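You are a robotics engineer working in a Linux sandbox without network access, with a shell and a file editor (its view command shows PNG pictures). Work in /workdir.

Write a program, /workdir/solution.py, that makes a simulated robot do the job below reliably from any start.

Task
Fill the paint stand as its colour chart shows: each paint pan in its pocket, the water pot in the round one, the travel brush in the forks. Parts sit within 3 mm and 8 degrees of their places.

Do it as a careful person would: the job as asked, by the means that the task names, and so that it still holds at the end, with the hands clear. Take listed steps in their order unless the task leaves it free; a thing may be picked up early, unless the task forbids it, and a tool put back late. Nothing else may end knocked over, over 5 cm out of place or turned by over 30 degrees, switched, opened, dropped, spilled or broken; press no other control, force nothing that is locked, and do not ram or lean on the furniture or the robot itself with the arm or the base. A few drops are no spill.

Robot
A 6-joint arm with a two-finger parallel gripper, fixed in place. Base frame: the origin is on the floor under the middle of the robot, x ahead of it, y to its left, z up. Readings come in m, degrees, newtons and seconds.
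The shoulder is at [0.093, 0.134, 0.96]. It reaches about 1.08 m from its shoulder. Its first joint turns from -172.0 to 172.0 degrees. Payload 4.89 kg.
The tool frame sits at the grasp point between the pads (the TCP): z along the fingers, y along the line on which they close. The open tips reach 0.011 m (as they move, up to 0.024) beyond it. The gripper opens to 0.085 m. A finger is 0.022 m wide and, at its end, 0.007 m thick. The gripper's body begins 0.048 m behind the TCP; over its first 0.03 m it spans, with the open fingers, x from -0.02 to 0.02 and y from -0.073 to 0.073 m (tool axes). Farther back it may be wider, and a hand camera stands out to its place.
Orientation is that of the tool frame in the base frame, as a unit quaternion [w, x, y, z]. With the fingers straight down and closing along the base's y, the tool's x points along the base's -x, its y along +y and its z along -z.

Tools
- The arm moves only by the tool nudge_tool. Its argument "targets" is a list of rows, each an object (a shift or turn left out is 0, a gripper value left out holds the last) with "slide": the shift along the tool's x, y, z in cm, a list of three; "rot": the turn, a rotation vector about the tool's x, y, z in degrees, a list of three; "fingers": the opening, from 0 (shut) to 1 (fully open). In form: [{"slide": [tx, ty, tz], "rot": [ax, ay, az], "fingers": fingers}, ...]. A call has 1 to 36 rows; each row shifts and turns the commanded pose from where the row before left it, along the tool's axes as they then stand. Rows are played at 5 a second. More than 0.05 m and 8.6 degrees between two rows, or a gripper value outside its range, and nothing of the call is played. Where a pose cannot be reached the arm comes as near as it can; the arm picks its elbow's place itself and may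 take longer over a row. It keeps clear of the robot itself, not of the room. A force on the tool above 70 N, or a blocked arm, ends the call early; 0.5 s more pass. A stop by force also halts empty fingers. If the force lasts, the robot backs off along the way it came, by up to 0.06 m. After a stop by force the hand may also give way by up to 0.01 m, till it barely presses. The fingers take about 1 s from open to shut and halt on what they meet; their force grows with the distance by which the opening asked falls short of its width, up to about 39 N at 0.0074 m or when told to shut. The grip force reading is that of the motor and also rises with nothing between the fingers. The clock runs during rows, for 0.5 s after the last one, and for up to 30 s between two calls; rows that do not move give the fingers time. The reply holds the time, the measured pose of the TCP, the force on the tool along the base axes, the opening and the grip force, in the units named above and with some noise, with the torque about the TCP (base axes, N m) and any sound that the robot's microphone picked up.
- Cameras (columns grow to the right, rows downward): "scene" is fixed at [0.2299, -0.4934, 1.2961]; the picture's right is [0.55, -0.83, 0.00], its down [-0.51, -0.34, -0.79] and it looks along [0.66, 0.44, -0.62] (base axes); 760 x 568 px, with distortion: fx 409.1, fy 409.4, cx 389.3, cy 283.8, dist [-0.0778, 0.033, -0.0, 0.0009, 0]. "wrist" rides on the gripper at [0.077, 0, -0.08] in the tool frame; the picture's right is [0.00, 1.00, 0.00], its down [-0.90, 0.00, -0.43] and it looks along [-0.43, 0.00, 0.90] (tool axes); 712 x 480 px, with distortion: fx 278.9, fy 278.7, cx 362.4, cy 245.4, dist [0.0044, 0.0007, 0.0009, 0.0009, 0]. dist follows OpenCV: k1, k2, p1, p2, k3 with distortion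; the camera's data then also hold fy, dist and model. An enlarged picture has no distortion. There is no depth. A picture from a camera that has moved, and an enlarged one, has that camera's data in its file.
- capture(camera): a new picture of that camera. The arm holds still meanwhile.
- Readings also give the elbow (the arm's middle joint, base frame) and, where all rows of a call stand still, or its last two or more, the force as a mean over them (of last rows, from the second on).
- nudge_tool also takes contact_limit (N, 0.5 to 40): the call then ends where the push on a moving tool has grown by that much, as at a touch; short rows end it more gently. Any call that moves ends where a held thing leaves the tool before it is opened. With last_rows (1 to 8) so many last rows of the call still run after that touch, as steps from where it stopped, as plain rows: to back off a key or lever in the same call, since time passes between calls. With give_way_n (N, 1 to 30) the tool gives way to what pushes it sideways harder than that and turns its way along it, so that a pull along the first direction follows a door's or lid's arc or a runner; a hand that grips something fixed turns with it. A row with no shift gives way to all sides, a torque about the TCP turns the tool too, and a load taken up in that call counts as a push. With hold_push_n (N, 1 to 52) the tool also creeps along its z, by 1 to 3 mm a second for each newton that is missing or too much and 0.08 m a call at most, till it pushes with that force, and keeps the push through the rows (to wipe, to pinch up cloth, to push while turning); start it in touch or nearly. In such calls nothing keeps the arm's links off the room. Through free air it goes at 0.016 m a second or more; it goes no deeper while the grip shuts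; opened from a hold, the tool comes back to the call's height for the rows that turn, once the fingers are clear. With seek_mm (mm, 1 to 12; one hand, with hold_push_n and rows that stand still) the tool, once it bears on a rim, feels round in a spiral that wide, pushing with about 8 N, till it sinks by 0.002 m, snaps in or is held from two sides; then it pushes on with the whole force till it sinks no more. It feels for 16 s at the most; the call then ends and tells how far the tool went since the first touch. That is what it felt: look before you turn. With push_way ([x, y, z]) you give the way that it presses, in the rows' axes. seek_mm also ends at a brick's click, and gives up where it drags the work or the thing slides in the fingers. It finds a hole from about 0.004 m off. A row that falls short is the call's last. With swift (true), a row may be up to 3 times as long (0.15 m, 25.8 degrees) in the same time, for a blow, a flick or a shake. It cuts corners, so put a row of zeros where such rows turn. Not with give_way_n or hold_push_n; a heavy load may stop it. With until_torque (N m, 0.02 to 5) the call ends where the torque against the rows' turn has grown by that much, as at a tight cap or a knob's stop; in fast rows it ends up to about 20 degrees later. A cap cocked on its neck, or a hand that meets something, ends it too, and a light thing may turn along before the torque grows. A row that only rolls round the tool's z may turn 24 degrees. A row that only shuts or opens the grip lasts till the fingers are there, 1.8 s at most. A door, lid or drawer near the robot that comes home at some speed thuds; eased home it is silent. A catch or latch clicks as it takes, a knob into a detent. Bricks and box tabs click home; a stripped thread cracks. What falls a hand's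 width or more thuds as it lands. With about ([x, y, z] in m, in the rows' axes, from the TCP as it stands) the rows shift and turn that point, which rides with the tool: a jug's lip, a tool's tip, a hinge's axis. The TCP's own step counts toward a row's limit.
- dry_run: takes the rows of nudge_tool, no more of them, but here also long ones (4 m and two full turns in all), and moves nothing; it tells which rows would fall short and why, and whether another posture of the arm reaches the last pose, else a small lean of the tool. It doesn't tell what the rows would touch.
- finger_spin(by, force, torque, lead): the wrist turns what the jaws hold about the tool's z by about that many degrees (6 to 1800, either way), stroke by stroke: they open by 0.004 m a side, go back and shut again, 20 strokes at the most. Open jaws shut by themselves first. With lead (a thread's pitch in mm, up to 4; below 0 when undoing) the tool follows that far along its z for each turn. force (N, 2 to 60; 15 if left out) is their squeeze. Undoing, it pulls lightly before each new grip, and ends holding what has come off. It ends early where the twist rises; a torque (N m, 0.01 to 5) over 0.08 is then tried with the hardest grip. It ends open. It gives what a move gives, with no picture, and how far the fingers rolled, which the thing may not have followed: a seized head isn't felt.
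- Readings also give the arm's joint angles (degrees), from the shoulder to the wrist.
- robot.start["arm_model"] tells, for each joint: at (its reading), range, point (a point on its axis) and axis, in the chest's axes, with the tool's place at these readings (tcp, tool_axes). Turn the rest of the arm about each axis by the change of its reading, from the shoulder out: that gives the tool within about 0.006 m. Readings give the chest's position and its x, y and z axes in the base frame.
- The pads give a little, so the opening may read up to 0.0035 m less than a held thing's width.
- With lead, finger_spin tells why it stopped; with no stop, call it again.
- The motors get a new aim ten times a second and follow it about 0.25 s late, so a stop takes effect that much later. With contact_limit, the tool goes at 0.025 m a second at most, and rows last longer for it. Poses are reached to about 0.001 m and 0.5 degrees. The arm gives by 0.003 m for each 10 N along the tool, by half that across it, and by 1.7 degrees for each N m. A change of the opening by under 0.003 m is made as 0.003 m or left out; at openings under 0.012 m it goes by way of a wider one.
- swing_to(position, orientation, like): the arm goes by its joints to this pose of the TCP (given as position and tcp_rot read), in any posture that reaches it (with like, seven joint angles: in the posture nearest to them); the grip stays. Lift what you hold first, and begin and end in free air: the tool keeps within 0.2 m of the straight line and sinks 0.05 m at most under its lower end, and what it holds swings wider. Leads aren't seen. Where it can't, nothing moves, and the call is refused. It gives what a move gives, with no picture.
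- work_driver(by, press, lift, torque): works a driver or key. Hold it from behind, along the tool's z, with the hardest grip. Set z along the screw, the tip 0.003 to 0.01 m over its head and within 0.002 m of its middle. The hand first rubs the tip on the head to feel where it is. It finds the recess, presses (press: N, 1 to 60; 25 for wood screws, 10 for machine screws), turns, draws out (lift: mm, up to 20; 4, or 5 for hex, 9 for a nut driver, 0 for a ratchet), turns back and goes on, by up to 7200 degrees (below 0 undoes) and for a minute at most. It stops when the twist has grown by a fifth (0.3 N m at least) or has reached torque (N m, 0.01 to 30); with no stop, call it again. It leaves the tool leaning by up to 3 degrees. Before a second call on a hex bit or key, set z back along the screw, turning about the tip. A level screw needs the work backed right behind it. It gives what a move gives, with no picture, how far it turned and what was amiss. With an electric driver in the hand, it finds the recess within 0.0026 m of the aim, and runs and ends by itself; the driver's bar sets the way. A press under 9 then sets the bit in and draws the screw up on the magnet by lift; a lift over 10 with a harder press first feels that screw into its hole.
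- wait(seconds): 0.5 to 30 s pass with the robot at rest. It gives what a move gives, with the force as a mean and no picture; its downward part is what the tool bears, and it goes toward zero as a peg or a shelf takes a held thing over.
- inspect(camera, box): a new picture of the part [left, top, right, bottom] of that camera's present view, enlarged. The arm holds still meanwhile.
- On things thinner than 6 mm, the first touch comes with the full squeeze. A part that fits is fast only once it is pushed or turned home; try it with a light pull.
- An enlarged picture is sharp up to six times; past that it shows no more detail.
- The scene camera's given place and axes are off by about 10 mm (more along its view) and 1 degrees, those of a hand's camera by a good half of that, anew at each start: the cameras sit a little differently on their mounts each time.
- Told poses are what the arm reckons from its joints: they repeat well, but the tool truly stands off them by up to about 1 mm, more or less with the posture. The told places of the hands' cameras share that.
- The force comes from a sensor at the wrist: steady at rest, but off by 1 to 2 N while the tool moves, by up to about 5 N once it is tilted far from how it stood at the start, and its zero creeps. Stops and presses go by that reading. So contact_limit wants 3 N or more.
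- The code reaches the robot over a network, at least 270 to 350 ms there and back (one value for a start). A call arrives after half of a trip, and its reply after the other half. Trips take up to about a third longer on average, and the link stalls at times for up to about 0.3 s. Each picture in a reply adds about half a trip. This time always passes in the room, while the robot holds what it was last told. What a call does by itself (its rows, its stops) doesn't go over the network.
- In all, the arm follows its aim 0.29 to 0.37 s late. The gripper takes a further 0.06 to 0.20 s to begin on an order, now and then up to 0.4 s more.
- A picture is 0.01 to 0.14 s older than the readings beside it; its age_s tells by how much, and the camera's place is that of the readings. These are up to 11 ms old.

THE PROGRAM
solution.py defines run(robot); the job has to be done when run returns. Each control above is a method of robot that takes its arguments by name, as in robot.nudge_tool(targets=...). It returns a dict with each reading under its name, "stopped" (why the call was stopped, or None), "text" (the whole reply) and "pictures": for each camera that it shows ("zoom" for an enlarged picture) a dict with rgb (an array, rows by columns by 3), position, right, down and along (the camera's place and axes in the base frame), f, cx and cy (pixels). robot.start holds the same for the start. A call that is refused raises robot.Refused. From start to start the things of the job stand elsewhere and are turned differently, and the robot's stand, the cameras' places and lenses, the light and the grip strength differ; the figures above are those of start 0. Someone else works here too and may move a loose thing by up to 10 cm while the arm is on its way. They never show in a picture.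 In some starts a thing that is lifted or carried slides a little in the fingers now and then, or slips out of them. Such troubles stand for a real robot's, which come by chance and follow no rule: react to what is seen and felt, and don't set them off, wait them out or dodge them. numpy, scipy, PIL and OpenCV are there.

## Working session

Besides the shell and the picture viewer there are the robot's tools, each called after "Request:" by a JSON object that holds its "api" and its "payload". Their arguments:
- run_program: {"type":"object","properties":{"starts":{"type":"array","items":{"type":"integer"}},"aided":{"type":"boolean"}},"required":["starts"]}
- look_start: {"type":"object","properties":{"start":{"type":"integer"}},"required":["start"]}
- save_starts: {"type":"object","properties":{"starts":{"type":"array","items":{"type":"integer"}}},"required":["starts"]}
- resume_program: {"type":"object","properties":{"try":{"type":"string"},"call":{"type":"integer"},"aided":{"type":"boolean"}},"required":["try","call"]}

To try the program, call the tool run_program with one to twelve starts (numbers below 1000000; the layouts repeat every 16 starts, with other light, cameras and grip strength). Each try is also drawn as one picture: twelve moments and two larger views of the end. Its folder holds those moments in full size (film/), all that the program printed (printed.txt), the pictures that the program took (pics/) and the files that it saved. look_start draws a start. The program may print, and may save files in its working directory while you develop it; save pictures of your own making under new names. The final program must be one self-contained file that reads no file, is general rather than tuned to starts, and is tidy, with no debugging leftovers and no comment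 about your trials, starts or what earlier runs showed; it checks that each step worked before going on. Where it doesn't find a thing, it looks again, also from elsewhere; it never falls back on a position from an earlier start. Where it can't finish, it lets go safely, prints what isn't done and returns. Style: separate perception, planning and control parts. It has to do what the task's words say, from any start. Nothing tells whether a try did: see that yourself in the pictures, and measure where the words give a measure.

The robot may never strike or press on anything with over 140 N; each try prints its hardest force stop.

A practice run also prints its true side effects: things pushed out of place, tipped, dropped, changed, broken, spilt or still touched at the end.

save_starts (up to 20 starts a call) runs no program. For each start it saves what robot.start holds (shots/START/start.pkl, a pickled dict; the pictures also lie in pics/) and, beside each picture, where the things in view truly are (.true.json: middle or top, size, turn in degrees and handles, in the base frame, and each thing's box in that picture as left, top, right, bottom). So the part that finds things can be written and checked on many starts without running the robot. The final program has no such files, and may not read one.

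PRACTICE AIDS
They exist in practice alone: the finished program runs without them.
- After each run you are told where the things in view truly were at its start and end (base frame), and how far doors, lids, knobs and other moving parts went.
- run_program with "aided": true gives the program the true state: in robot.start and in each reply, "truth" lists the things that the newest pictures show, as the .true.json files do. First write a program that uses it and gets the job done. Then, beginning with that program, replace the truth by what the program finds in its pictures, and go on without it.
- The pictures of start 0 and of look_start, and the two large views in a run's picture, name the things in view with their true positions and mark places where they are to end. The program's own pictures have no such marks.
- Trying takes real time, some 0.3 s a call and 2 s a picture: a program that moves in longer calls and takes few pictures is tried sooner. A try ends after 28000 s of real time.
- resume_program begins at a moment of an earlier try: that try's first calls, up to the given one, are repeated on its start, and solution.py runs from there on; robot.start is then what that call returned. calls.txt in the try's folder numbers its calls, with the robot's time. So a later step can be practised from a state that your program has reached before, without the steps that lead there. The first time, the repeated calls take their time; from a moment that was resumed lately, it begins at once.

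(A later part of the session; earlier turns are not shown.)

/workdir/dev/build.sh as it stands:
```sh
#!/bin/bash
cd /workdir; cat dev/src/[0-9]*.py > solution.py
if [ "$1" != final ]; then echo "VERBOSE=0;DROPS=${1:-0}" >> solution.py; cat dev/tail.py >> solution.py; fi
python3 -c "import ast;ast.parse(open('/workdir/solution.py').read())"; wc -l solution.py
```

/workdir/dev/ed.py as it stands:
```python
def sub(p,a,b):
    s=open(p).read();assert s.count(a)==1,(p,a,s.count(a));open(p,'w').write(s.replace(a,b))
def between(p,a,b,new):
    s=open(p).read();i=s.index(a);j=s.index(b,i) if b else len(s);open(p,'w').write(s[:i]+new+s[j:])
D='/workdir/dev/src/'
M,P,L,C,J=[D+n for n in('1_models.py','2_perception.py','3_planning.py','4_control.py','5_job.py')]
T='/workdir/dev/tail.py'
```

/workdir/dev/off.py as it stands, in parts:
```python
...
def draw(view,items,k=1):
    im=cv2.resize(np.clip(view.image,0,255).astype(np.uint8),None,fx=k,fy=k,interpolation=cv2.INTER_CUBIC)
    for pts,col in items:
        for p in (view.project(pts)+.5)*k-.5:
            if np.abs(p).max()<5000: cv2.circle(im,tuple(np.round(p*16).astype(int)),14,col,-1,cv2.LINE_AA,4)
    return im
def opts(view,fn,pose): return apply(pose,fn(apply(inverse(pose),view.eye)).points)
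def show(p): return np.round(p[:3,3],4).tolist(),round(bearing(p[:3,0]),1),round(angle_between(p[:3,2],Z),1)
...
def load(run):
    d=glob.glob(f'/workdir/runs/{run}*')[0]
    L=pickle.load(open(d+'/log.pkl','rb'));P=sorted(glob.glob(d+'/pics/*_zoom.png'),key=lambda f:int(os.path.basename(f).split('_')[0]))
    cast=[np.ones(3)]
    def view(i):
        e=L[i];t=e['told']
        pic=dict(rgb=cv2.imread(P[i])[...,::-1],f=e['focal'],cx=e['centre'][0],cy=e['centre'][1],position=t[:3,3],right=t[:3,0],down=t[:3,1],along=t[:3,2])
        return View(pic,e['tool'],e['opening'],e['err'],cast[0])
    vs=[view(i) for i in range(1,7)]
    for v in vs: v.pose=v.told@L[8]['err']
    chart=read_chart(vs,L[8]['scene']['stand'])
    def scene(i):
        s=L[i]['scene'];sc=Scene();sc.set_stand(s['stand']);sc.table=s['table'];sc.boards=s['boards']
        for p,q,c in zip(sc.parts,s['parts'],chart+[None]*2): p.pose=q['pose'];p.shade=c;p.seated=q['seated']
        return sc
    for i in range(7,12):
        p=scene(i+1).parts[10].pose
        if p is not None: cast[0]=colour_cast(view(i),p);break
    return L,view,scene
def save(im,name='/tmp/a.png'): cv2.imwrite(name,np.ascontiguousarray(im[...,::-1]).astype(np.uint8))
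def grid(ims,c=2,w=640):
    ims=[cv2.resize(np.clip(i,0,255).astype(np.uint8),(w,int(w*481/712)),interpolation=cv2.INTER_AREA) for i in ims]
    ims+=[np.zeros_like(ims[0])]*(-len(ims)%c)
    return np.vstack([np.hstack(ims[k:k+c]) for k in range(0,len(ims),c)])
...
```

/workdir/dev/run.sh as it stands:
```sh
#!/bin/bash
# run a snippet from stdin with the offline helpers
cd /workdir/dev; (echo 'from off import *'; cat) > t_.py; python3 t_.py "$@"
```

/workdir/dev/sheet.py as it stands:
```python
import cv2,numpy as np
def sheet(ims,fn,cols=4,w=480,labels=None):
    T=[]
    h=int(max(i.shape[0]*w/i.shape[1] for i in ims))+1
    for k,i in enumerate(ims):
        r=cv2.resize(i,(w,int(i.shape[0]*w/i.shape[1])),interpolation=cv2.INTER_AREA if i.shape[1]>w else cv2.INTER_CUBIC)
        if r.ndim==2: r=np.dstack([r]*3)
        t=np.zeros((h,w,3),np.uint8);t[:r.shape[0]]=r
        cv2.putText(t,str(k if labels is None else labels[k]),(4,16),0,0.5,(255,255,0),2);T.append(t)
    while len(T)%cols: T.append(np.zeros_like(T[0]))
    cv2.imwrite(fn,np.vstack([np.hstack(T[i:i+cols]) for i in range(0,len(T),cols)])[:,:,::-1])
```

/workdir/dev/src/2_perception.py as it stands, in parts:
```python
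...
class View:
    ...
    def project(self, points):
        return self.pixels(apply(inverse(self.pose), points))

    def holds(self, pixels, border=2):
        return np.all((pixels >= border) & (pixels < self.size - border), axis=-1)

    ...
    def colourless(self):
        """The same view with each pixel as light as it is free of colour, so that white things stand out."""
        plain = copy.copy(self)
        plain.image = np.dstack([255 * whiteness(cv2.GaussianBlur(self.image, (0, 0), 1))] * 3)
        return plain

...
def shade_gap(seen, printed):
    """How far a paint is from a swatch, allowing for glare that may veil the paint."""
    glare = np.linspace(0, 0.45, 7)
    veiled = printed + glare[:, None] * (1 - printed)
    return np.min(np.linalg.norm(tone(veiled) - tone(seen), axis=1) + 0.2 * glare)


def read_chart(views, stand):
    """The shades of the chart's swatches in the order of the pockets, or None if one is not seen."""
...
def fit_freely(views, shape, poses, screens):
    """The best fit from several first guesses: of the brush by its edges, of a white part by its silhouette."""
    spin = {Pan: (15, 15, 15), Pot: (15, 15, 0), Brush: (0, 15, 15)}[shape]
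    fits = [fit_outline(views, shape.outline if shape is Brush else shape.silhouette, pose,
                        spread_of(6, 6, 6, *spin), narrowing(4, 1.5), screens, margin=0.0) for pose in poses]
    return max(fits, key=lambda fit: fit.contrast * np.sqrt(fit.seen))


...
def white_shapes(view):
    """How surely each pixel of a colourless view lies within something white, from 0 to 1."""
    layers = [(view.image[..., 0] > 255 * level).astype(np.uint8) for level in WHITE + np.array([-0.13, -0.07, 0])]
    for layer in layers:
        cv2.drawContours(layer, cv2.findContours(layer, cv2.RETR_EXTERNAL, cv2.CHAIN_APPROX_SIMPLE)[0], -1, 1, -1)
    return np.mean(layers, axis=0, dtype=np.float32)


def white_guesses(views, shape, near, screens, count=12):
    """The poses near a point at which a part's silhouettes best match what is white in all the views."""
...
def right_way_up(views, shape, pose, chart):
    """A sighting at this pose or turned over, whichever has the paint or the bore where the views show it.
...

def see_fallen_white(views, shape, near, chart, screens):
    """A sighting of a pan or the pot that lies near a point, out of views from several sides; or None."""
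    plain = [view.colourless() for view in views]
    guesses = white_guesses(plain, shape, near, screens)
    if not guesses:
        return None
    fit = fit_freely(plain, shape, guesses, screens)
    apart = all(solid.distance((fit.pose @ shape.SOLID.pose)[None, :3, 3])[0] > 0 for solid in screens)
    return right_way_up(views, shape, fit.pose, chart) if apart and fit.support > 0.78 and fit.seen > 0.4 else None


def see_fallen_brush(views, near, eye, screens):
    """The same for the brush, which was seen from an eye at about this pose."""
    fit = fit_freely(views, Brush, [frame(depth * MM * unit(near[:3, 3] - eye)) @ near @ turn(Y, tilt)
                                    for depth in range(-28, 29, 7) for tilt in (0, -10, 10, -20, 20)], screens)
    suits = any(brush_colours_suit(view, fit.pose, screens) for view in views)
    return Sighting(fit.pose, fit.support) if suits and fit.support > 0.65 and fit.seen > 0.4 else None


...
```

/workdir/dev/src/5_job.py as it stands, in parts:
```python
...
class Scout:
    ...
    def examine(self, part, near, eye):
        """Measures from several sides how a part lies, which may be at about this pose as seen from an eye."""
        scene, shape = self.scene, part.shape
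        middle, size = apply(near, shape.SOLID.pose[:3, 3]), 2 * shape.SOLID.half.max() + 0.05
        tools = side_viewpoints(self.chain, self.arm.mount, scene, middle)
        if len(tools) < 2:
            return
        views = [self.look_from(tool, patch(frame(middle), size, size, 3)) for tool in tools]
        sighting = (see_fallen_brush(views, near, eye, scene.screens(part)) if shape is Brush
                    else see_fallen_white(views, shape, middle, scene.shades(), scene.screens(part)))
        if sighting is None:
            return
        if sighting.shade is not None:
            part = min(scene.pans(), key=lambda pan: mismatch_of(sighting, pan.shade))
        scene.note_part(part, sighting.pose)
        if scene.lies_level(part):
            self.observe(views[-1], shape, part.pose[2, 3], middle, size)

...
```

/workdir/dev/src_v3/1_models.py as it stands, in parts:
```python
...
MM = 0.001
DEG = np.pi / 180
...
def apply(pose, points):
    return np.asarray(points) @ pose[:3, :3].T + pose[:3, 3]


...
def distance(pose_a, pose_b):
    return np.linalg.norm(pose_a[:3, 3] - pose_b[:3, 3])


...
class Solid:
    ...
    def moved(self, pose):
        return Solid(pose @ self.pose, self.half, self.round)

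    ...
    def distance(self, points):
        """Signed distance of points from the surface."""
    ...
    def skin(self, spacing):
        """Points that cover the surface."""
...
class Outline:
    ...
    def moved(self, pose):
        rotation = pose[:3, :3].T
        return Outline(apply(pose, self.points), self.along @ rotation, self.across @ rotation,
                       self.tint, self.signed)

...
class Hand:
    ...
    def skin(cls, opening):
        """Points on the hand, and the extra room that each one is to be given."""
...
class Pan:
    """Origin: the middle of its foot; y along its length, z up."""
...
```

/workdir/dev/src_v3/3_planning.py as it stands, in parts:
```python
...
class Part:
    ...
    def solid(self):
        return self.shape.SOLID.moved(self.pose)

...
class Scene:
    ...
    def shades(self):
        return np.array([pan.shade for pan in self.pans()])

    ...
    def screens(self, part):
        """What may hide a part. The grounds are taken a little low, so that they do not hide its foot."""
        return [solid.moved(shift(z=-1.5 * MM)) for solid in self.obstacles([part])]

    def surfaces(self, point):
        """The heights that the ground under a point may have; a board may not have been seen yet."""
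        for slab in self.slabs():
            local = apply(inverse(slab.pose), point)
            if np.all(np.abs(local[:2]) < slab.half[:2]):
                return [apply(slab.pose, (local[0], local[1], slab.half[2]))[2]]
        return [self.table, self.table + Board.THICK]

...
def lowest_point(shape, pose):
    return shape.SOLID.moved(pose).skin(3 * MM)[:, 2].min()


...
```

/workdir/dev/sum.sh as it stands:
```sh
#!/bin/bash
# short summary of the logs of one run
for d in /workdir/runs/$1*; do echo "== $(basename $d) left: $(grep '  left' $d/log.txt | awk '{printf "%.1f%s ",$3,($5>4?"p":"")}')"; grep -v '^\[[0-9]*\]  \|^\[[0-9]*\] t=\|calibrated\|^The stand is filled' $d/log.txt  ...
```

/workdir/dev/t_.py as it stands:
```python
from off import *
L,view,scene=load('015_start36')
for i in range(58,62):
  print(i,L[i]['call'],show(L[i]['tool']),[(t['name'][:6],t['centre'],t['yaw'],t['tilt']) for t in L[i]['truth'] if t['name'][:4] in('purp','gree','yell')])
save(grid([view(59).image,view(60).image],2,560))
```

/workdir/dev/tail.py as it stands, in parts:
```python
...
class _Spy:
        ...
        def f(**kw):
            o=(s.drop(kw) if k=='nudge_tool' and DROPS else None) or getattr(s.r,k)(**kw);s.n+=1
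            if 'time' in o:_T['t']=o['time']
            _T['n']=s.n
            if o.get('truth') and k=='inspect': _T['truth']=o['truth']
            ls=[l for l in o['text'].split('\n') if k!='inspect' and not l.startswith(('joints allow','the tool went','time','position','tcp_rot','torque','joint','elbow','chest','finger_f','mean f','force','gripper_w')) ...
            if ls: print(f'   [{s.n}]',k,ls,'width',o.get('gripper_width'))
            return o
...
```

```bash
cd /workdir; dev/sum.sh 016_start36 190 | grep -v "False \[\]$" | head -90
```

```text
== 016_start36 left: -0.5 -0.7 -0.2 -0.5 0.3 -0.3 -0.4 -0.2 -0.2 2.2 -2.8p -1.1 
[14] ! calibration FAILED 6 mount [2.3, -1.6, -14.2] [-0.67, -0.69, -0.22]
[49] ! slid from [877.0, -64.7, 769.2] yaw 80.0 tilt 0.2 goal [877.0, -64.7, 769.2] yaw 90.0 tilt 0.2 got [878.0, -67.0, 769.4] yaw 88.8 tilt 0.3
   [88] nudge_tool ['stopped in row 11: the held thing left the tool; the commanded pose is now the measured one'] width 0.0119
Setback with pan 2 of the front row: it slipped out of the fingers.
[101] ! v36 examined pan 2 of the front row [936.0, -141.0, 767.0] -> ([929.8, -129.5, 778.4], -161, 92) [('pink p', [0.93, -0.13, 0.778], 173.0, 89)]
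[112] ! set down [891.0, -255.8, 810.5] yaw 46.0 tilt 90.1 lean 0
[121] ! v41 examined pan 2 of the front row [890.0, -254.0, 767.0] -> ([885.8, -250.7, 775.3], 169, 89) [('pink p', [0.887, -0.251, 0.775], -38.0, 89)]
[132] ! set down [843.4, -258.7, 794.5] yaw 21.9 tilt 32.8 lean 56
[141] ! v46 examined pan 2 of the front row [863.0, -251.0, 772.0] -> ([862.6, -252.3, 772.0], 22, 0) [('pink p', [0.864, -0.25, 0.772], -158.0, 0)]
[147] ! TEST DROP pan 2 of the front row at [0.9168, -0.1635, 0.8357]
Setback with pan 2 of the front row: it slipped out of the fingers.
[162] ! v52 examined pan 2 of the front row [919.0, -199.0, 767.0] -> ([922.4, -202.5, 755.9], -82, 178) [('pink p', [0.923, -0.203, 0.757], 97.0, 180)]
[173] ! set down [862.9, -251.3, 813.9] yaw -81.8 tilt 178.9 lean 0
[182] ! v57 examined pan 2 of the front row [864.0, -252.0, 767.0] -> False [('pink p', [0.864, -0.251, 0.772], 98.0, 180)]
Setback with pan 2 of the front row: it is not found anywhere.
[304] ! TEST DROP pan 3 of the back row at [0.8917, -0.0819, 0.8382]
Setback with pan 3 of the back row: it slipped out of the fingers.
[311] ! v107 sits pan 4 of the front row [0.4, -0.6, -0.0] 0.2 False sup 0.50 seen 1.00
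[313] ! v108 sits pan 4 of the front row [0.4, -0.6, -0.0] 0.2 False sup 0.48 seen 1.00
[315] ! v109 sits pan 4 of the front row [0.4, -0.6, -0.0] 0.2 False sup 0.48 seen 1.00
[323] ! v113 examined pan 3 of the back row [894.0, -59.0, 776.0] -> ([894.1, -59.1, 775.9], 130, 0) [('purple', [0.893, -0.059, 0.783], -49.0, 0), ('green ', [0.898, -0.063, 0.77], -91.0, 0
[336] ! v118 examined pan 3 of the back row [893.0, -59.0, 776.0] -> ([893.4, -59.2, 775.9], 130, 0) [('purple', [0.893, -0.059, 0.783], -49.0, 0), ('green ', [0.898, -0.063, 0.77], -91.0, 0
[349] ! v123 examined pan 3 of the back row [893.0, -59.0, 776.0] -> ([892.1, -59.0, 785.3], 131, 2) [('purple', [0.893, -0.059, 0.783], -49.0, 0), ('green ', [0.898, -0.063, 0.77], -91.0, 0
[371] ! TEST DROP pan 1 of the back row at [0.9108, 0.1537, 0.8376]
Setback with pan 1 of the back row: it slipped out of the fingers.
[407] ! v145 examined pan 1 of the back row [862.0, -259.0, 767.0] -> False [('pink p', [0.864, -0.251, 0.772], 98.0, 180)]
[415] ! v149 examined pan 1 of the back row [928.0, 213.0, 772.0] -> ([927.9, 212.1, 773.1], 109, 4) [('yellow', [0.929, 0.213, 0.772], -70.0, 0)]
Setback with pan 1 of the back row: it cannot reach its place as it is held.
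[431] ! set down [836.2, -247.2, 814.0] yaw -91.4 tilt 0.1 lean 1
Setback with pan 1 of the back row: it cannot reach its place as it is held.
[446] ! set down [846.0, -240.9, 814.4] yaw -60.4 tilt 0.1 lean 25
Setback with pan 1 of the back row: the fingers did not close on it.
[461] ! v162 examined pan 1 of the back row [826.0, -248.0, 772.0] -> ([825.6, -249.8, 772.0], 104, 0) [('yellow', [0.827, -0.248, 0.772], -76.0, 0)]
[516] ! TEST DROP the water pot at [0.827, -0.2218, 0.8556]
Setback with the water pot: it slipped out of the fingers.
[553] ! v194 examined the water pot [862.0, -261.0, 767.0] -> False [('pink p', [0.865, -0.252, 0.772], 98.0, 180)]
[559] ! v197 examined the water pot [806.0, -330.0, 767.0] -> ([794.3, -328.8, 781.5], 0, 0) [('water ', [0.796, -0.327, 0.782], -103.0, 0)]
[584] ! TEST DROP the travel brush at [0.9317, -0.2362, 0.8488]
Setback with the travel brush: it slipped out of the fingers.
[608] ! v213 examined the travel brush [903.0, -304.0, 770.0] -> ([905.0, -306.3, 770.0], -26, 0) [('travel', [0.906, -0.305, 0.771], -26.0, 141)]
[657] ! v234 examined pan 2 of the front row [861.0, -261.0, 767.0] -> False [('pink p', [0.865, -0.252, 0.772], 98.0, 180)]
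[687] ! v249 examined pan 2 of the front row [1135.0, -139.0, 767.0] -> False [('knock-', [1.144, -0.133, 0.751], 6.0, 0)]
Setback with pan 2 of the front row: it is not found anywhere.
[736] ! v273 examined pan 2 of the front row [862.0, -261.0, 767.0] -> False [('pink p', [0.865, -0.252, 0.772], 98.0, 180)]
Setback with pan 2 of the front row: it is not found anywhere.
Not in place: pan 2 of the front row.
```

```bash
cd /workdir; dev/sum.sh 016_start59 170 | grep -v "False \[\]$" | head -70; for s in 33 49 55 62; do dev/sum.sh 016_start$s 150 | grep -v "examined\|TEST DROP\|slipped\|set down" | head -20; done
```

```text
== 016_start59 left: 0.1 -0.1 0.4 0.1 0.1 0.1 1.6 -0.1p 0.1 0.0 0.0 -0.2 -1.0 
[24] ! TEST DROP pan 1 of the back row at [0.8256, 0.021, 0.8596]
Setback with pan 1 of the back row: it slipped out of the fingers.
[46] ! v18 examined pan 1 of the back row [1085.0, 76.0, 768.0] -> False [('front ', [1.093, 0.077, 0.751], -12.0, 0)]
[60] ! v25 examined pan 1 of the back row [769.0, -28.0, 768.0] -> ([768.5, -28.4, 760.3], 25, 89) [('yellow', [0.768, -0.029, 0.759], -167.0, 89)]
[73] ! v30 examined pan 1 of the back row [807.0, -78.0, 768.0] -> ([806.8, -78.9, 759.9], 48, 89) [('yellow', [0.806, -0.079, 0.759], -165.0, 89)]
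[84] ! set down [799.3, 255.8, 795.5] yaw 135.5 tilt 33.3 lean 56
[93] ! v35 examined pan 1 of the back row [820.0, 236.0, 773.0] -> ([820.7, 236.1, 772.9], 135, 0) [('yellow', [0.819, 0.236, 0.772], -45.0, 0)]
[133] ! TEST DROP pan 3 of the back row at [0.8876, 0.0548, 0.9206]
Setback with pan 3 of the back row: it slipped out of the fingers.
[147] ! v51 examined pan 3 of the back row [882.0, 92.0, 776.0] -> ([883.3, 91.4, 776.2], 106, 0) [('purple', [0.881, 0.091, 0.775], 106.0, 0)]
[158] ! set down [841.9, 240.0, 802.8] yaw 46.5 tilt 0.3 lean 0
[181] ! TEST DROP pan 4 of the back row at [0.8716, -0.0788, 0.8376]
Setback with pan 4 of the back row: it slipped out of the fingers.
[195] ! v63 examined pan 4 of the back row [858.0, -119.0, 773.0] -> ([857.9, -119.5, 772.9], 144, 0) [('teal p', [0.857, -0.119, 0.772], -35.0, 0)]
   [271] nudge_tool ['heard: thud', 'stopped in row 6: the held thing left the tool; the commanded pose is now the measured one'] width 0.012
Setback with pan 3 of the front row: it slipped out of the fingers.
[297] ! v98 examined pan 3 of the front row [1085.0, 76.0, 768.0] -> False [('front ', [1.093, 0.077, 0.751], -12.0, 0)]
[341] ! v120 examined pan 3 of the front row [832.0, 317.0, 773.0] -> ([832.5, 316.2, 772.9], 62, 0) [('blue p', [0.831, 0.317, 0.772], -118.0, 0)]
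[352] ! set down [844.2, 349.4, 802.0] yaw 61.1 tilt 0.1 lean 0
   [392] nudge_tool ['heard: thud', 'stopped in row 9: the held thing left the tool; the commanded pose is now the measured one'] width 0.012
Setback with pan 5 of the front row: it slipped out of the fingers.
[456] ! v163 examined pan 5 of the front row [875.0, 251.0, 768.0] -> ([870.6, 251.6, 772.7], -84, 176) [('black ', [0.87, 0.251, 0.772], -84.0, 180)]
[467] ! set down [854.6, 256.1, 801.5] yaw -146.1 tilt 96.5 lean 56
[476] ! v168 examined pan 5 of the front row [882.0, 273.0, 768.0] -> ([877.1, 272.1, 776.3], 54, 88) [('black ', [0.876, 0.272, 0.775], 36.0, 89)]
[487] ! set down [854.7, 255.4, 794.6] yaw 35.2 tilt 24.1 lean 56
[496] ! v173 examined pan 5 of the front row [874.0, 268.0, 773.0] -> ([875.0, 268.6, 772.9], 35, 0) [('black ', [0.873, 0.268, 0.772], 35.0, 0)]
[518] ! TEST DROP the water pot at [0.8509, -0.1651, 0.8454]
Setback with the water pot: it slipped out of the fingers.
[540] ! v188 examined the water pot [1085.0, 76.0, 768.0] -> False [('front ', [1.093, 0.077, 0.751], -12.0, 0)]
[566] ! v201 examined the water pot [1139.0, -37.0, 768.0] -> False [('knock-', [1.144, -0.033, 0.751], 6.0, 0)]
[574] ! v205 examined the water pot [814.0, -291.0, 768.0] -> ([811.3, -279.3, 784.1], 33, 93) [('water ', [0.81, -0.279, 0.783], 42.0, 93)]
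[586] ! set down [792.7, -233.8, 794.9] yaw 33.5 tilt 12.8 lean 56
[595] ! v210 examined the water pot [804.0, -252.0, 782.0] -> ([804.5, -251.8, 782.4], 0, 0) [('water ', [0.804, -0.252, 0.782], -43.0, 0)]
[618] ! TEST DROP the travel brush at [0.9127, -0.051, 0.8476]
Setback with the travel brush: it slipped out of the fingers.
[632] ! v221 examined the travel brush [931.0, -77.0, 755.0] -> ([931.7, -77.3, 754.9], -9, 0) [('travel', [0.931, -0.077, 0.755], -9.0, 13)]
== 016_start33 left: -0.8 -0.4 -0.5 -0.2 -0.1 -0.2 -0.1 -0.1 0.1 -0.2 2.7 -3.9p -1.1 
   [41] nudge_tool ['stopped in row 6: the held thing left the tool; the commanded pose is now the measured one'] width 0.0123
[323] ! v104 sits pan 5 of the front row [-0.0, 0.0, 0.0] 0.0 False sup 0.98 seen 0.78
== 016_start49 left: -0.2 -0.1 -0.3 -0.2 -0.1 -0.1 -0.1 3.8 -4.0p -0.2 -0.1 -0.4 -0.8 
   [306] nudge_tool ['stopped in row 2: it sank and bears again, or is held from two sides; the commanded pose is now the measured one'] width 0.0186
== 016_start55 left: -0.0 0.1 0.1 -0.0 -0.0 0.1 -0.2 -0.1 0.0 0.9 -0.1 1.0 
== 016_start62 left: -0.3 0.1 -0.0 0.1 0.5 -0.2 -0.1 -0.2 -0.3 0.1 2.8 -3.9p -0.2 
   [134] nudge_tool ['stopped in row 6: the held thing left the tool; the commanded pose is now the measured one'] width 0.012
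[373] ! v110 sits pan 4 of the back row [-0.5, 0.3, 0.0] 0.2 False sup 0.85 seen 1.00
[373] ! v110 sits pan 3 of the front row [0.1, 0.1, 0.0] 0.1 False sup 0.80 seen 1.00
[375] ! v111 sits pan 4 of the back row [-0.5, 0.3, 0.0] 0.2 False sup 0.78 seen 1.00
[375] ! v111 sits pan 3 of the front row [0.1, 0.1, 0.0] 0.1 False sup 0.75 seen 1.00
[377] ! v112 sits pan 4 of the back row [-0.5, 0.3, 0.0] 0.2 False sup 0.80 seen 1.00
[377] ! v112 sits pan 3 of the front row [0.1, 0.1, 0.0] 0.1 False sup 0.77 seen 1.00
```

```bash
cd /workdir/dev; ./run.sh <<'E'
ims=[]
for run,idx in (('016_start36',(57,234,113)),):
 L,view,scene=load2(run) if 0 else (None,None,None)
E
python3 - <<'E'
from ed import *
sub('off.py',"    vs=[view(i) for i in range(1,7)]\n    for v in vs: v.pose=v.told@L[8]['err']\n    chart=read_chart(vs,L[8]['scene']['stand'])\n",
"    i0=next(i for i,e in enumerate(L) if e['scene'] and e['scene']['parts'][0]['shade'] is not None)\n    vs=[view(i) for i in range(i0-6,i0)]\n    for v in vs: v.pose=v.told@L[i0]['err']\n    chart=read_chart(vs,L[i0]['scene']['stand'])\n")
sub('off.py',"for i in range(7,12):","for i in range(i0,i0+5):")
E
./run.sh <<'E'
ims=[]
for run,idx in (('016_start36',(57,234,113)),):
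 L,view,scene=load(run)
 for i in idx:
  n=[n for n in L[i]['notes'] if n[0]=='examine'][0];sc=scene(i);part=sc.parts[n[1]];g=apply(n[2][0],Pan.SOLID.pose[:3,3])
  views=[view(j) for j in range(i-2,i+1)];plain=[v.colourless() for v in views];print(views[0].cast)
  G=white_guesses(plain,Pan,g,sc.screens(part));print([show(p@Pan.SOLID.pose) for p in G[:3]])
  if G: f=fit_freely(plain,Pan,G,sc.screens(part));print(f.support,f.seen,f.contrast,show(f.pose@Pan.SOLID.pose))
  ims+=[draw(p,[(opts(p,Pan.silhouette,f.pose),(255,0,0))] if G else []) for p in views]+[p.image for p in plain]
save(grid(ims,3,330))
E
```

```text
[1.03309315 0.99467073 0.97223612]
[([0.8621, -0.2523, 0.7735], np.float64(105.0), np.float64(0.0)), ([0.8621, -0.2523, 0.7755], np.float64(105.0), np.float64(45.0)), ([0.8621, -0.2523, 0.7735], np.float64(90.0), np.float64(0.0))]
0.6666666666666666 1.0 0.4630463370069904 ([0.8627, -0.2514, 0.7718], np.float64(98.1), np.float64(1.2))
[1.03309315 0.99467073 0.97223612]
[([0.8648, -0.2535, 0.7735], np.float64(105.0), np.float64(0.0)), ([0.8648, -0.2535, 0.7735], np.float64(90.0), np.float64(0.0)), ([0.8648, -0.2535, 0.7735], np.float64(90.0), np.float64(90.0))]
0.7083333333333334 1.0 0.49438305233210944 ([0.8645, -0.2527, 0.772], np.float64(97.6), np.float64(1.5))
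[1.03309315 0.99467073 0.97223612]
[([0.8961, -0.0631, 0.7779], np.float64(90.0), np.float64(0.0)), ([0.8981, -0.0351, 0.7779], np.float64(90.0), np.float64(45.0)), ([0.8961, -0.0631, 0.7739], np.float64(90.0), np.float64(45.0))]
0.8125 1.0 0.6505261455220306 ([0.892, -0.0592, 0.785], np.float64(130.6), np.float64(2.0))
```

View /tmp/a.png

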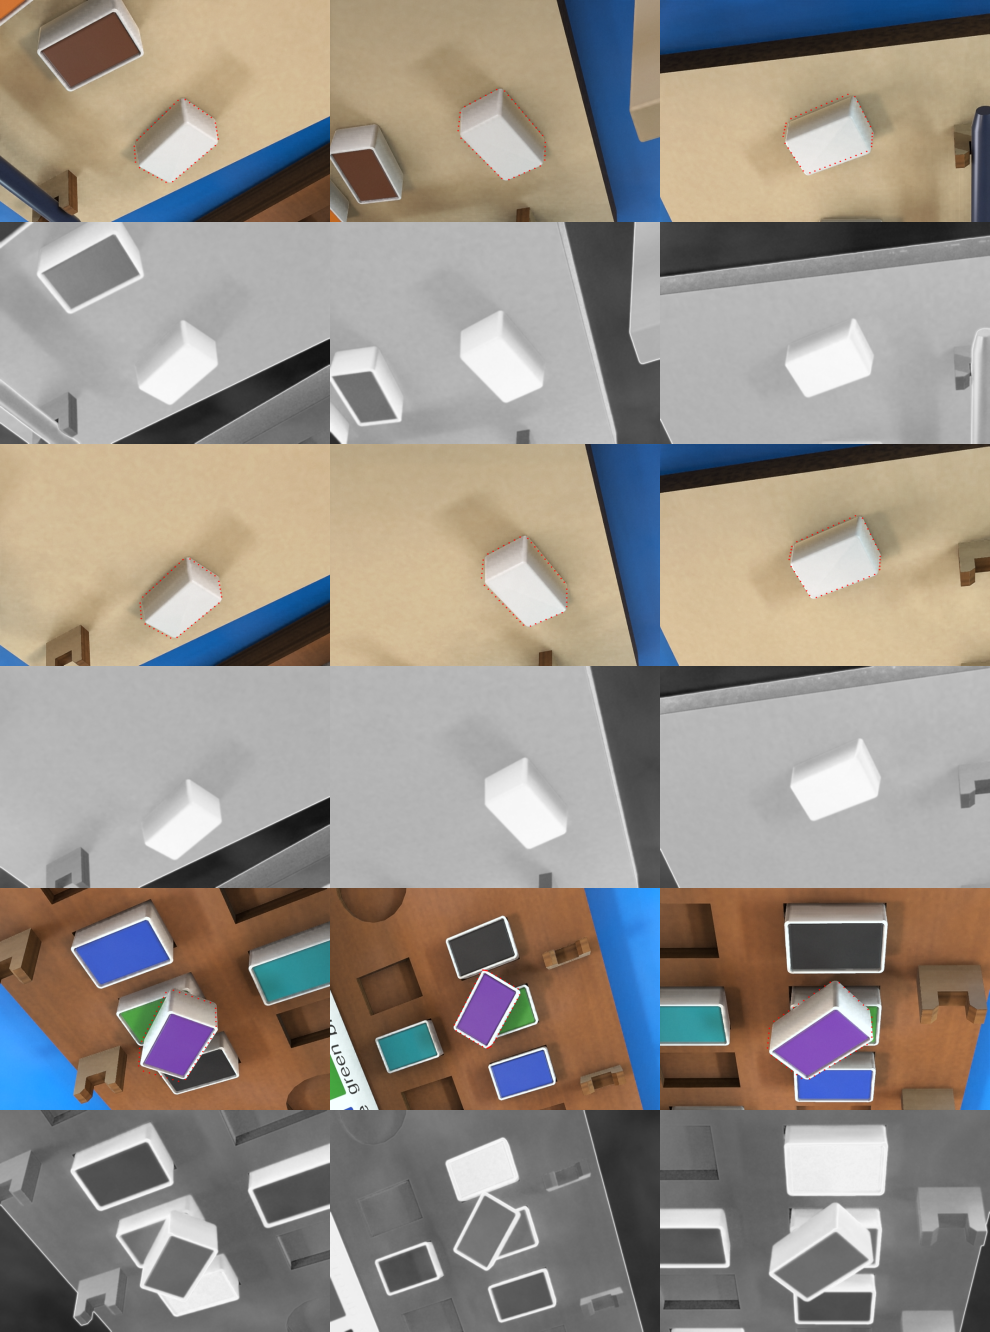

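```bash
cd /workdir/dev; cat > t11.py <<'E'
from off import *
NAMES='yellow red purple teal brown orange pink blue green black water travel'.split()
out=[]
for run in sys.argv[2:]:
  L,view,scene=load(run);done=[]
  for i,e in enumerate(L):
    for n in e['notes']:
      if n[0]!='examine' or n[1]==11: continue
      k=n[1];sc=scene(i);part=sc.parts[k];shape=part.shape;g=apply(n[2][0],shape.SOLID.pose[:3,3])
      names=('water',) if k==10 else tuple(NAMES[:10])
      views=[view(j) for j in range(i-2,i+1)]
      if not all(v.holds(v.project(g[None]),100)[0] for v in views): continue
      part.pose=None;scr=sc.screens(part)
      plain=[v.colourless() for v in views];G=white_guesses(plain,shape,g,scr)
      if not G: continue
      f=fit_freely(plain,shape,G,scr);c=(f.pose@shape.SOLID.pose)[:3,3]
      if not all(s.distance(c[None])[0]>0 for s in scr): continue
      tr=[t for j in range(i-3,i+1) for t in L[j]['truth'] or [] if t['name'].startswith(names) and np.linalg.norm(np.array(t['centre'])-c)<.007]
      R=[]
      for p in plain:
        w=white_shapes(p);px=p.project(apply(f.pose,shape.SOLID.skin(.003)))
        ins=cv2.fillConvexPoly(np.zeros(w.shape,np.float32),cv2.convexHull(np.int32(px.round())),1)
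        r=int(.003*p.focal/np.linalg.norm(c-p.eye));b=cv2.dilate(ins,np.ones((2*r+1,2*r+1)))-ins
        R.append(((w*ins).sum()/ins.sum(),(w*b).sum()/b.sum()))
      low=lowest_point(shape,f.pose);gap=min(abs(low-h) for h in sc.surfaces(c))
      up=np.abs(f.pose[2,:3]);tilt=np.degrees(np.arccos(min(1,up.max() if shape is Pan else max(up[2],np.hypot(up[0],up[1])))))
      out.append((run,i,k,bool(tr),f.support,f.contrast,np.array(R),gap*1e3,tilt,c))
pickle.dump(out,open(sys.argv[1],'wb'))
E
(python3 t11.py /tmp/e1.pkl 013_start17 013_start18 013_start20 013_start28 014_start41 015_start34 016_start59 016_start62 016_start55 016_start49 & python3 t11.py /tmp/e2.pkl 015_start33 015_start36 016_start36 016_start33; wait) 2>&1 | tail -5
python3 - <<'E'
import pickle,numpy as np
D=pickle.load(open('/tmp/e1.pkl','rb'))+pickle.load(open('/tmp/e2.pkl','rb'))
for r in sorted(D,key=lambda r:r[4]):
  run,i,k,t,s,c,R,gap,tilt,p=r
  if (t and s<.9) or (not t and s>.62): print(t,run,i,k,f'{s:.2f} {c:.2f}',R[:,0].round(2),R[:,1].round(2),f'score {np.mean(R[:,0]-R[:,1]):.2f} gap {gap:.1f} tilt {tilt:.0f} z {p[2]:.3f}')
T=[r for r in D if r[3]];N=[r for r in D if not r[3]]
print(len(T),np.sort([np.mean(r[6][:,0]-r[6][:,1]) for r in T])[:12].round(2));print(len(N),np.sort([np.mean(r[6][:,0]-r[6][:,1]) for r in N])[-12:].round(2))
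E
```

```text
False 015_start36 35 0 0.62 0.52 [0.84 0.91 0.89] [0.19 0.43 0.42] score 0.53 gap 10.9 tilt 28 z 0.752
False 016_start36 135 0 0.63 0.53 [0.75 0.91 0.9 ] [0.16 0.14 0.3 ] score 0.65 gap 7.7 tilt 31 z 0.756
False 015_start36 232 2 0.63 0.53 [0.84 0.92 0.91] [0.19 0.43 0.41] score 0.55 gap 11.1 tilt 28 z 0.752
False 016_start36 280 6 0.63 0.55 [0.97 0.84 0.55] [0.36 0.25 0.21] score 0.51 gap 13.2 tilt 24 z 0.748
False 016_start59 138 9 0.63 0.54 [0.91 0.79 0.87] [0.18 0.15 0.18] score 0.69 gap 6.3 tilt 42 z 0.757
False 016_start36 230 6 0.63 0.54 [0.74 0.88 0.88] [0.17 0.17 0.3 ] score 0.62 gap 7.2 tilt 30 z 0.756
False 015_start34 25 2 0.64 0.55 [0.5  0.59 0.81] [0.17 0.21 0.17] score 0.45 gap 12.1 tilt 39 z 0.750
False 016_start36 277 6 0.64 0.55 [0.79 0.8  0.76] [0.38 0.36 0.4 ] score 0.40 gap 14.1 tilt 34 z 0.750
False 015_start33 293 0 0.64 0.55 [0.93 0.92 0.82] [0.2  0.27 0.25] score 0.65 gap 9.5 tilt 29 z 0.753
False 015_start33 154 8 0.64 0.51 [0.79 0.72 0.66] [0.2  0.13 0.09] score 0.58 gap 11.1 tilt 39 z 0.754
False 015_start33 73 0 0.65 0.55 [0.94 0.92 0.82] [0.22 0.26 0.25] score 0.65 gap 9.7 tilt 30 z 0.753
False 016_start36 227 6 0.65 0.56 [0.62 0.67 0.82] [0.22 0.28 0.27] score 0.44 gap 12.4 tilt 36 z 0.749
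False 016_start36 86 6 0.65 0.57 [0.8  0.82 0.78] [0.37 0.36 0.4 ] score 0.42 gap 13.8 tilt 36 z 0.750
False 015_start33 233 0 0.66 0.57 [0.94 0.91 0.82] [0.22 0.25 0.25] score 0.65 gap 9.4 tilt 29 z 0.753
False 015_start33 287 0 0.66 0.54 [0.89 0.88 0.82] [0.09 0.06 0.09] score 0.79 gap 8.8 tilt 26 z 0.754
True 016_start36 57 6 0.67 0.46 [0.76 0.81 0.79] [0.04 0.   0.09] score 0.74 gap 0.6 tilt 1 z 0.772
False 016_start59 92 7 0.67 0.56 [0.9  0.79 0.86] [0.18 0.15 0.18] score 0.68 gap 4.4 tilt 41 z 0.759
False 016_start59 15 0 0.67 0.55 [0.91 0.81 0.88] [0.18 0.15 0.18] score 0.70 gap 6.3 tilt 41 z 0.757
False 015_start33 70 0 0.67 0.56 [0.9  0.91 0.83] [0.06 0.09 0.09] score 0.80 gap 9.3 tilt 28 z 0.753
False 015_start33 274 0 0.67 0.53 [0.74 0.84 0.79] [0.24 0.25 0.17] score 0.57 gap 10.4 tilt 47 z 0.756
False 016_start59 144 9 0.67 0.57 [0.76 0.91 0.9 ] [0.14 0.13 0.29] score 0.67 gap 6.9 tilt 30 z 0.757
False 016_start59 95 7 0.68 0.58 [0.95 0.96 0.87] [0.37 0.24 0.23] score 0.65 gap 9.3 tilt 33 z 0.756
False 015_start33 157 8 0.68 0.59 [0.55 0.69 0.9 ] [0.18 0.23 0.23] score 0.50 gap 11.3 tilt 38 z 0.750
False 016_start36 73 6 0.68 0.57 [0.91 0.78 0.66] [0.23 0.26 0.26] score 0.53 gap 13.3 tilt 35 z 0.748
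False 016_start49 14 0 0.68 0.60 [0.53 0.76 0.84] [0.18 0.23 0.21] score 0.50 gap 13.0 tilt 27 z 0.748
False 015_start33 27 0 0.69 0.57 [0.86 0.93 0.6 ] [0.36 0.34 0.09] score 0.54 gap 13.7 tilt 42 z 0.752
False 016_start59 21 0 0.69 0.59 [0.94 0.95 0.88] [0.32 0.32 0.23] score 0.63 gap 9.4 tilt 31 z 0.755
False 015_start36 202 2 0.69 0.60 [0.95 0.8  0.61] [0.3  0.21 0.24] score 0.54 gap 13.7 tilt 26 z 0.749
False 015_start33 54 0 0.70 0.58 [0.87 0.91 0.6 ] [0.4  0.3  0.09] score 0.53 gap 14.0 tilt 44 z 0.752
False 015_start33 230 0 0.70 0.59 [0.86 0.93 0.86] [0.01 0.21 0.14] score 0.76 gap 10.8 tilt 30 z 0.753
False 015_start33 277 0 0.70 0.60 [0.79 0.78 0.56] [0.2  0.25 0.22] score 0.49 gap 13.3 tilt 32 z 0.748
False 016_start36 83 6 0.70 0.60 [0.62 0.68 0.86] [0.23 0.29 0.2 ] score 0.48 gap 13.0 tilt 31 z 0.748
False 016_start55 23 0 0.71 0.62 [0.85 0.78 0.57] [0.2  0.26 0.22] score 0.51 gap 13.1 tilt 35 z 0.749
False 015_start33 30 0 0.71 0.61 [0.84 0.77 0.57] [0.19 0.25 0.22] score 0.50 gap 12.9 tilt 35 z 0.749
False 016_start36 266 6 0.71 0.60 [0.91 0.79 0.66] [0.24 0.26 0.26] score 0.53 gap 12.7 tilt 35 z 0.749
True 016_start36 234 6 0.71 0.49 [0.75 0.82 0.82] [0.04 0.02 0.07] score 0.75 gap 0.4 tilt 2 z 0.772
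False 016_start33 21 1 0.71 0.59 [0.87 0.86 0.57] [0.4  0.28 0.1 ] score 0.50 gap 14.3 tilt 43 z 0.752
True 016_start36 145 0 0.72 0.50 [0.75 0.82 0.81] [0.04 0.01 0.09] score 0.74 gap 0.3 tilt 1 z 0.772
True 016_start36 273 6 0.72 0.50 [0.76 0.82 0.8 ] [0.1  0.03 0.1 ] score 0.72 gap 0.5 tilt 1 z 0.772
False 015_start34 33 2 0.72 0.63 [0.83 0.9  0.81] [0.34 0.44 0.26] score 0.50 gap 14.9 tilt 39 z 0.751
False 016_start36 141 0 0.72 0.61 [0.9  0.79 0.66] [0.25 0.26 0.26] score 0.52 gap 13.1 tilt 35 z 0.749
False 016_start59 18 0 0.74 0.62 [0.88 0.79 0.64] [0.24 0.25 0.27] score 0.52 gap 12.9 tilt 35 z 0.749
False 015_start36 199 2 0.75 0.62 [0.93 0.8  0.66] [0.24 0.26 0.27] score 0.54 gap 13.2 tilt 34 z 0.749
True 016_start36 46 6 0.78 0.55 [0.88 0.88 0.88] [0.06 0.02 0.14] score 0.81 gap 0.8 tilt 1 z 0.773
True 016_start36 52 6 0.80 0.67 [0.7  0.74 0.62] [0.02 0.01 0.05] score 0.66 gap 0.6 tilt 2 z 0.756
True 016_start36 113 2 0.81 0.65 [0.94 0.95 0.92] [0.58 0.33 0.46] score 0.48 gap 8.6 tilt 2 z 0.785
True 016_start36 123 2 0.82 0.66 [0.94 0.95 0.92] [0.58 0.33 0.45] score 0.48 gap 8.9 tilt 1 z 0.785
True 015_start36 25 0 0.83 0.61 [0.92 0.91 0.84] [0.01 0.09 0.04] score 0.84 gap 0.5 tilt 0 z 0.776
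True 016_start36 197 10 0.84 0.56 [0.93 0.93 0.89] [0.03 0.05 0.08] score 0.87 gap 0.2 tilt 2 z 0.782
True 015_start36 63 2 0.84 0.59 [0.92 0.9  0.84] [0.11 0.03 0.09] score 0.81 gap 0.2 tilt 5 z 0.773
True 015_start33 269 0 0.84 0.69 [0.92 0.91 0.67] [0.24 0.24 0.18] score 0.61 gap 0.3 tilt 1 z 0.784
True 016_start36 118 2 0.84 0.66 [0.94 0.95 0.92] [0.58 0.33 0.45] score 0.48 gap 8.3 tilt 2 z 0.785
True 015_start36 53 1 0.86 0.75 [0.87 0.88 0.78] [0.05 0.01 0.  ] score 0.83 gap 1.6 tilt 2 z 0.758
True 015_start36 288 2 0.88 0.60 [0.91 0.9  0.83] [0.   0.11 0.13] score 0.80 gap 0.2 tilt 5 z 0.773
True 016_start36 162 0 0.88 0.59 [0.83 0.85 0.79] [0.13 0.01 0.04] score 0.76 gap 0.6 tilt 1 z 0.773
True 013_start28 47 0 0.89 0.61 [0.85 0.91 0.66] [0.09 0.03 0.05] score 0.75 gap 1.3 tilt 3 z 0.772
128 [0.48 0.48 0.48 0.53 0.55 0.56 0.56 0.57 0.57 0.58 0.58 0.59]
124 [0.67 0.68 0.69 0.69 0.7  0.71 0.72 0.73 0.74 0.76 0.79 0.8 ]
```

```bash
cd /workdir/dev; sed -n '/v113 examined/,/v123 examined/p' ../runs/016_start36/log.txt | cut -c1-200; ./run.sh <<'E'
L,view,scene=load('016_start36')
for i in (113,118,123):
  n=[n for n in L[i]['notes'] if n[0]=='examine'][0];sc=scene(i);part=sc.parts[n[1]];g=apply(n[2][0],Pan.SOLID.pose[:3,3])
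  views=[view(j) for j in range(i-2,i+1)]
  s=see_fallen_white(views,Pan,g,sc.shades(),sc.screens(part))
  print(s and (show(s.pose),s.shade,[round(shade_gap(s.shade,c),2) for c in sc.shades()]),[(p.seated,p.pose is not None) for p in scene(i+1).parts[:10]])
E
```

```text
[323] ! v113 examined pan 3 of the back row [894.0, -59.0, 776.0] -> ([894.1, -59.1, 775.9], 130, 0) [('purple', [0.893, -0.059, 0.783], -49.0, 0), ('green ', [0.898, -0.063, 0.77], -91.0, 0)]
[323] t=946.9 pan 3 of the back row [894.1, -59.1, 769.4] yaw 130.4 tilt 0.0 direct True hold 19/0.8 roll 2 open 29 cost 6.0
[330]   v115 track sweep True sup 0.95 seen 0.91 [0.45, -0.13, 0.01] [-0.01, -0.06, 0.01]
[336] ! v118 examined pan 3 of the back row [893.0, -59.0, 776.0] -> ([893.4, -59.2, 775.9], 130, 0) [('purple', [0.893, -0.059, 0.783], -49.0, 0), ('green ', [0.898, -0.063, 0.77], -91.0, 0)]
[336] t=988.5 pan 3 of the back row [893.4, -59.2, 769.4] yaw 130.4 tilt 0.0 direct True hold 19/0.8 roll 2 open 29 cost 6.0
[343]   v120 track sweep True sup 0.95 seen 0.92 [-0.02, 0.08, 0.06] [-0.02, -0.0, -0.0]
[349] ! v123 examined pan 3 of the back row [893.0, -59.0, 776.0] -> ([892.1, -59.0, 785.3], 131, 2) [('purple', [0.893, -0.059, 0.783], -49.0, 0), ('green ', [0.898, -0.063, 0.77], -91.0, 0)]
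(([0.8922, -0.0592, 0.7785], np.float64(130.6), np.float64(2.0)), array([0.52333415, 0.3368669 , 0.7195174 ], dtype=float32), [np.float64(0.78), np.float64(0.57), np.float64(0.07), np.float64(0.56), np.float64(0.49), np.float64(0.68), np.float64(0.4), np.float64(0.33), np.float64(0.65), np.float64(0.42)]) [(False, True), (True, True), (False, True), (True, True), (False, True), (False, True), (False, False), (True, True), (False, False), (True, True)]
(([0.8921, -0.0591, 0.7783], np.float64(130.8), np.float64(2.1)), array([0.50508004, 0.32520053, 0.6936688 ], dtype=float32), [np.float64(0.79), np.float64(0.57), np.float64(0.05), np.float64(0.57), np.float64(0.48), np.float64(0.68), np.float64(0.41), np.float64(0.33), np.float64(0.65), np.float64(0.41)]) [(False, True), (True, True), (False, True), (True, True), (False, True), (False, True), (False, False), (True, True), (False, False), (True, True)]
(([0.8923, -0.059, 0.7787], np.float64(130.5), np.float64(1.3)), array([0.51973593, 0.33477798, 0.71477276], dtype=float32), [np.float64(0.78), np.float64(0.57), np.float64(0.06), np.float64(0.56), np.float64(0.49), np.float64(0.68), np.float64(0.4), np.float64(0.33), np.float64(0.65), np.float64(0.42)]) [(False, True), (True, True), (False, True), (True, True), (False, True), (False, True), (False, False), (True, True), (False, False), (True, True)]
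```

```bash
cd /workdir/dev; python3 - <<'E'
from ed import *
between(P,"def see_fallen_white(","def see_fallen_brush",'''def see_fallen_white(views, shape, near, chart, screens, table):
    """A sighting of a pan or the pot that lies near a point, out of views from several sides; or None."""
    plain = [view.colourless() for view in views]
    guesses = white_guesses(plain, shape, near, screens)
    if not guesses:
        return None
    fit = fit_freely(plain, shape, guesses, screens)
    body = shape.SOLID.moved(fit.pose)
    has_room = (body.skin(3 * MM)[:, 2].min() > table - 3 * MM
                and all(solid.distance(body.pose[None, :3, 3])[0] > 0 for solid in screens))
    lies_squarely = np.abs(fit.pose[2, :3]).max() > np.cos(8 * DEG)
    convincing = fit.support > (0.6 if lies_squarely else 0.76) and fit.seen > 0.4
    return right_way_up(views, shape, fit.pose, chart) if has_room and convincing else None


''')
sub(J,"scene.shades(), scene.screens(part)))","scene.shades(), scene.screens(part), scene.table))")
sub('t6.py',"sc.shades(),sc.screens(part))","sc.shades(),sc.screens(part),sc.table)")
E
(python3 t6.py 013_start17 013_start18 013_start20 013_start28 014_start41 015_start34 016_start59 016_start62 016_start55 016_start49 > /tmp/o1 2>&1 & python3 t6.py 015_start33 015_start36 016_start36 016_start33 > /tmp/o2 2>&1; wait); cat /tmp/o1 /tmp/o2 | grep -c ^ok; cat /tmp/o1 /tmp/o2 | grep -v "^ok\|^neg"
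```

```text
124
BAD 013_start28 43 yellow true [('green ', -45.0, 0)] got None 0.99
BAD 013_start28 137 water true [('black ', -129.0, 0)] got None 0.32
BAD 013_start28 155 water true [('black ', -129.0, 0)] got None 0.48
BAD 013_start28 162 water true [('brown ', 51.0, 0)] got None 0.44
BAD 016_start55 15 yellow true [('teal p', -70.0, 0)] got None 1.0
BAD 015_start33 269 yellow true [('yellow', 91.0, 89)] got ([0.3, 0.0, 5.0], 90) 0.84
BAD 015_start36 139 water true [('purple', 157.0, 180)] got None 0.3
BAD 015_start36 276 water true [('purple', 66.0, 89)] got None 0.22
BAD 016_start36 113 purple true [('green ', -91.0, 0)] got ([-6.0, 3.8, 15.0], 2) 0.81
BAD 016_start36 118 purple true [('green ', -91.0, 0)] got ([-6.2, 3.9, 14.8], 2) 0.84
BAD 016_start36 123 purple true [('green ', -91.0, 0)] got ([-5.9, 4.0, 15.2], 1) 0.82
BAD 016_start36 194 water true [('pink p', 98.0, 180)] got None 0.22
```

```bash
cd /workdir; dev/build.sh final; awk 'length>120{print FILENAME": "FNR": "length}' dev/src/*.py; python3 -m pyflakes solution.py 2>&1 | head; python3 - <<'E'
import ast,re,collections
src=open('/workdir/solution.py').read();t=ast.parse(src)
words=collections.Counter(re.findall(r'[A-Za-z_]\w*',src))
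names=set()
for n in ast.walk(t):
    if isinstance(n,(ast.FunctionDef,ast.ClassDef)): names.add(n.name)
    elif isinstance(n,ast.alias): names.add(n.asname or n.name)
    elif isinstance(n,ast.Name) and isinstance(n.ctx,ast.Store): names.add(n.id)
    elif isinstance(n,ast.Attribute) and isinstance(n.ctx,ast.Store): names.add(n.attr)
print([n for n in names if words[n]<2])
for f in ast.walk(t):
    if isinstance(f,ast.FunctionDef):
        loads={n.id for n in ast.walk(f) if isinstance(n,ast.Name) and isinstance(n.ctx,ast.Load)}
        stores={n.id for n in ast.walk(f) if isinstance(n,ast.Name) and isinstance(n.ctx,ast.Store)}|{a.arg for a in f.args.args}
        u=stores-loads-{'_','self','cls'}
        if u: print(f.name,u)
E
grep -n "#" solution.py | grep -v "# ===\|# ---"
```

```text
2173 solution.py
dev/src/3_planning.py: 494: 121
python3.13: No module named pyflakes
['LENGTH']
white_guesses {'score'}
28:# Geometry
143:# Colour changes that mark an edge, as weights on red, green and blue.
208:# Shapes of the hand and of the kit
412:# Perception
416:WHITE = 0.85     # the least whiteness of the pans' and the pot's walls
576:    support: float          # the share of the seen outline that lies on edges
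577:    seen: float             # the share of the outline that was in view
578:    contrast: float = 0.0   # like support, but faint edges count for less
748:MISMATCH = 0.26     # from here on, a sighting is not taken for a part
981:# Planning
1051:    seat: np.ndarray                # its place in the stand's frame
1053:    pose: np.ndarray = None         # None while it is not known where it is
1289:    held: np.ndarray        # the part's pose in the tool frame
1291:    pivot: float            # the height on the part about which the hand may roll
1293:    attitude: np.ndarray = field(default_factory=lambda: np.eye(4))     # in which the part is set down
1319:    direct: list            # holds that can bring it into its seat
1320:    turns: tuple            # about its upright, which leave it as it was
1321:    rolls: tuple            # of the hand across the pads, which do no harm
1322:    round_in_pads: bool     # so that the hand may roll at the seat as well
1323:    sinks: float            # between first touch and seat
1377:    pose: np.ndarray        # of the part
1574:# Control
1706:        self.part, self.hold = None, None       # what was last taken, and how
1734:# The job
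1954:        self.way_back = np.eye(4)       # from the stand to where it was before the hand slid it
```

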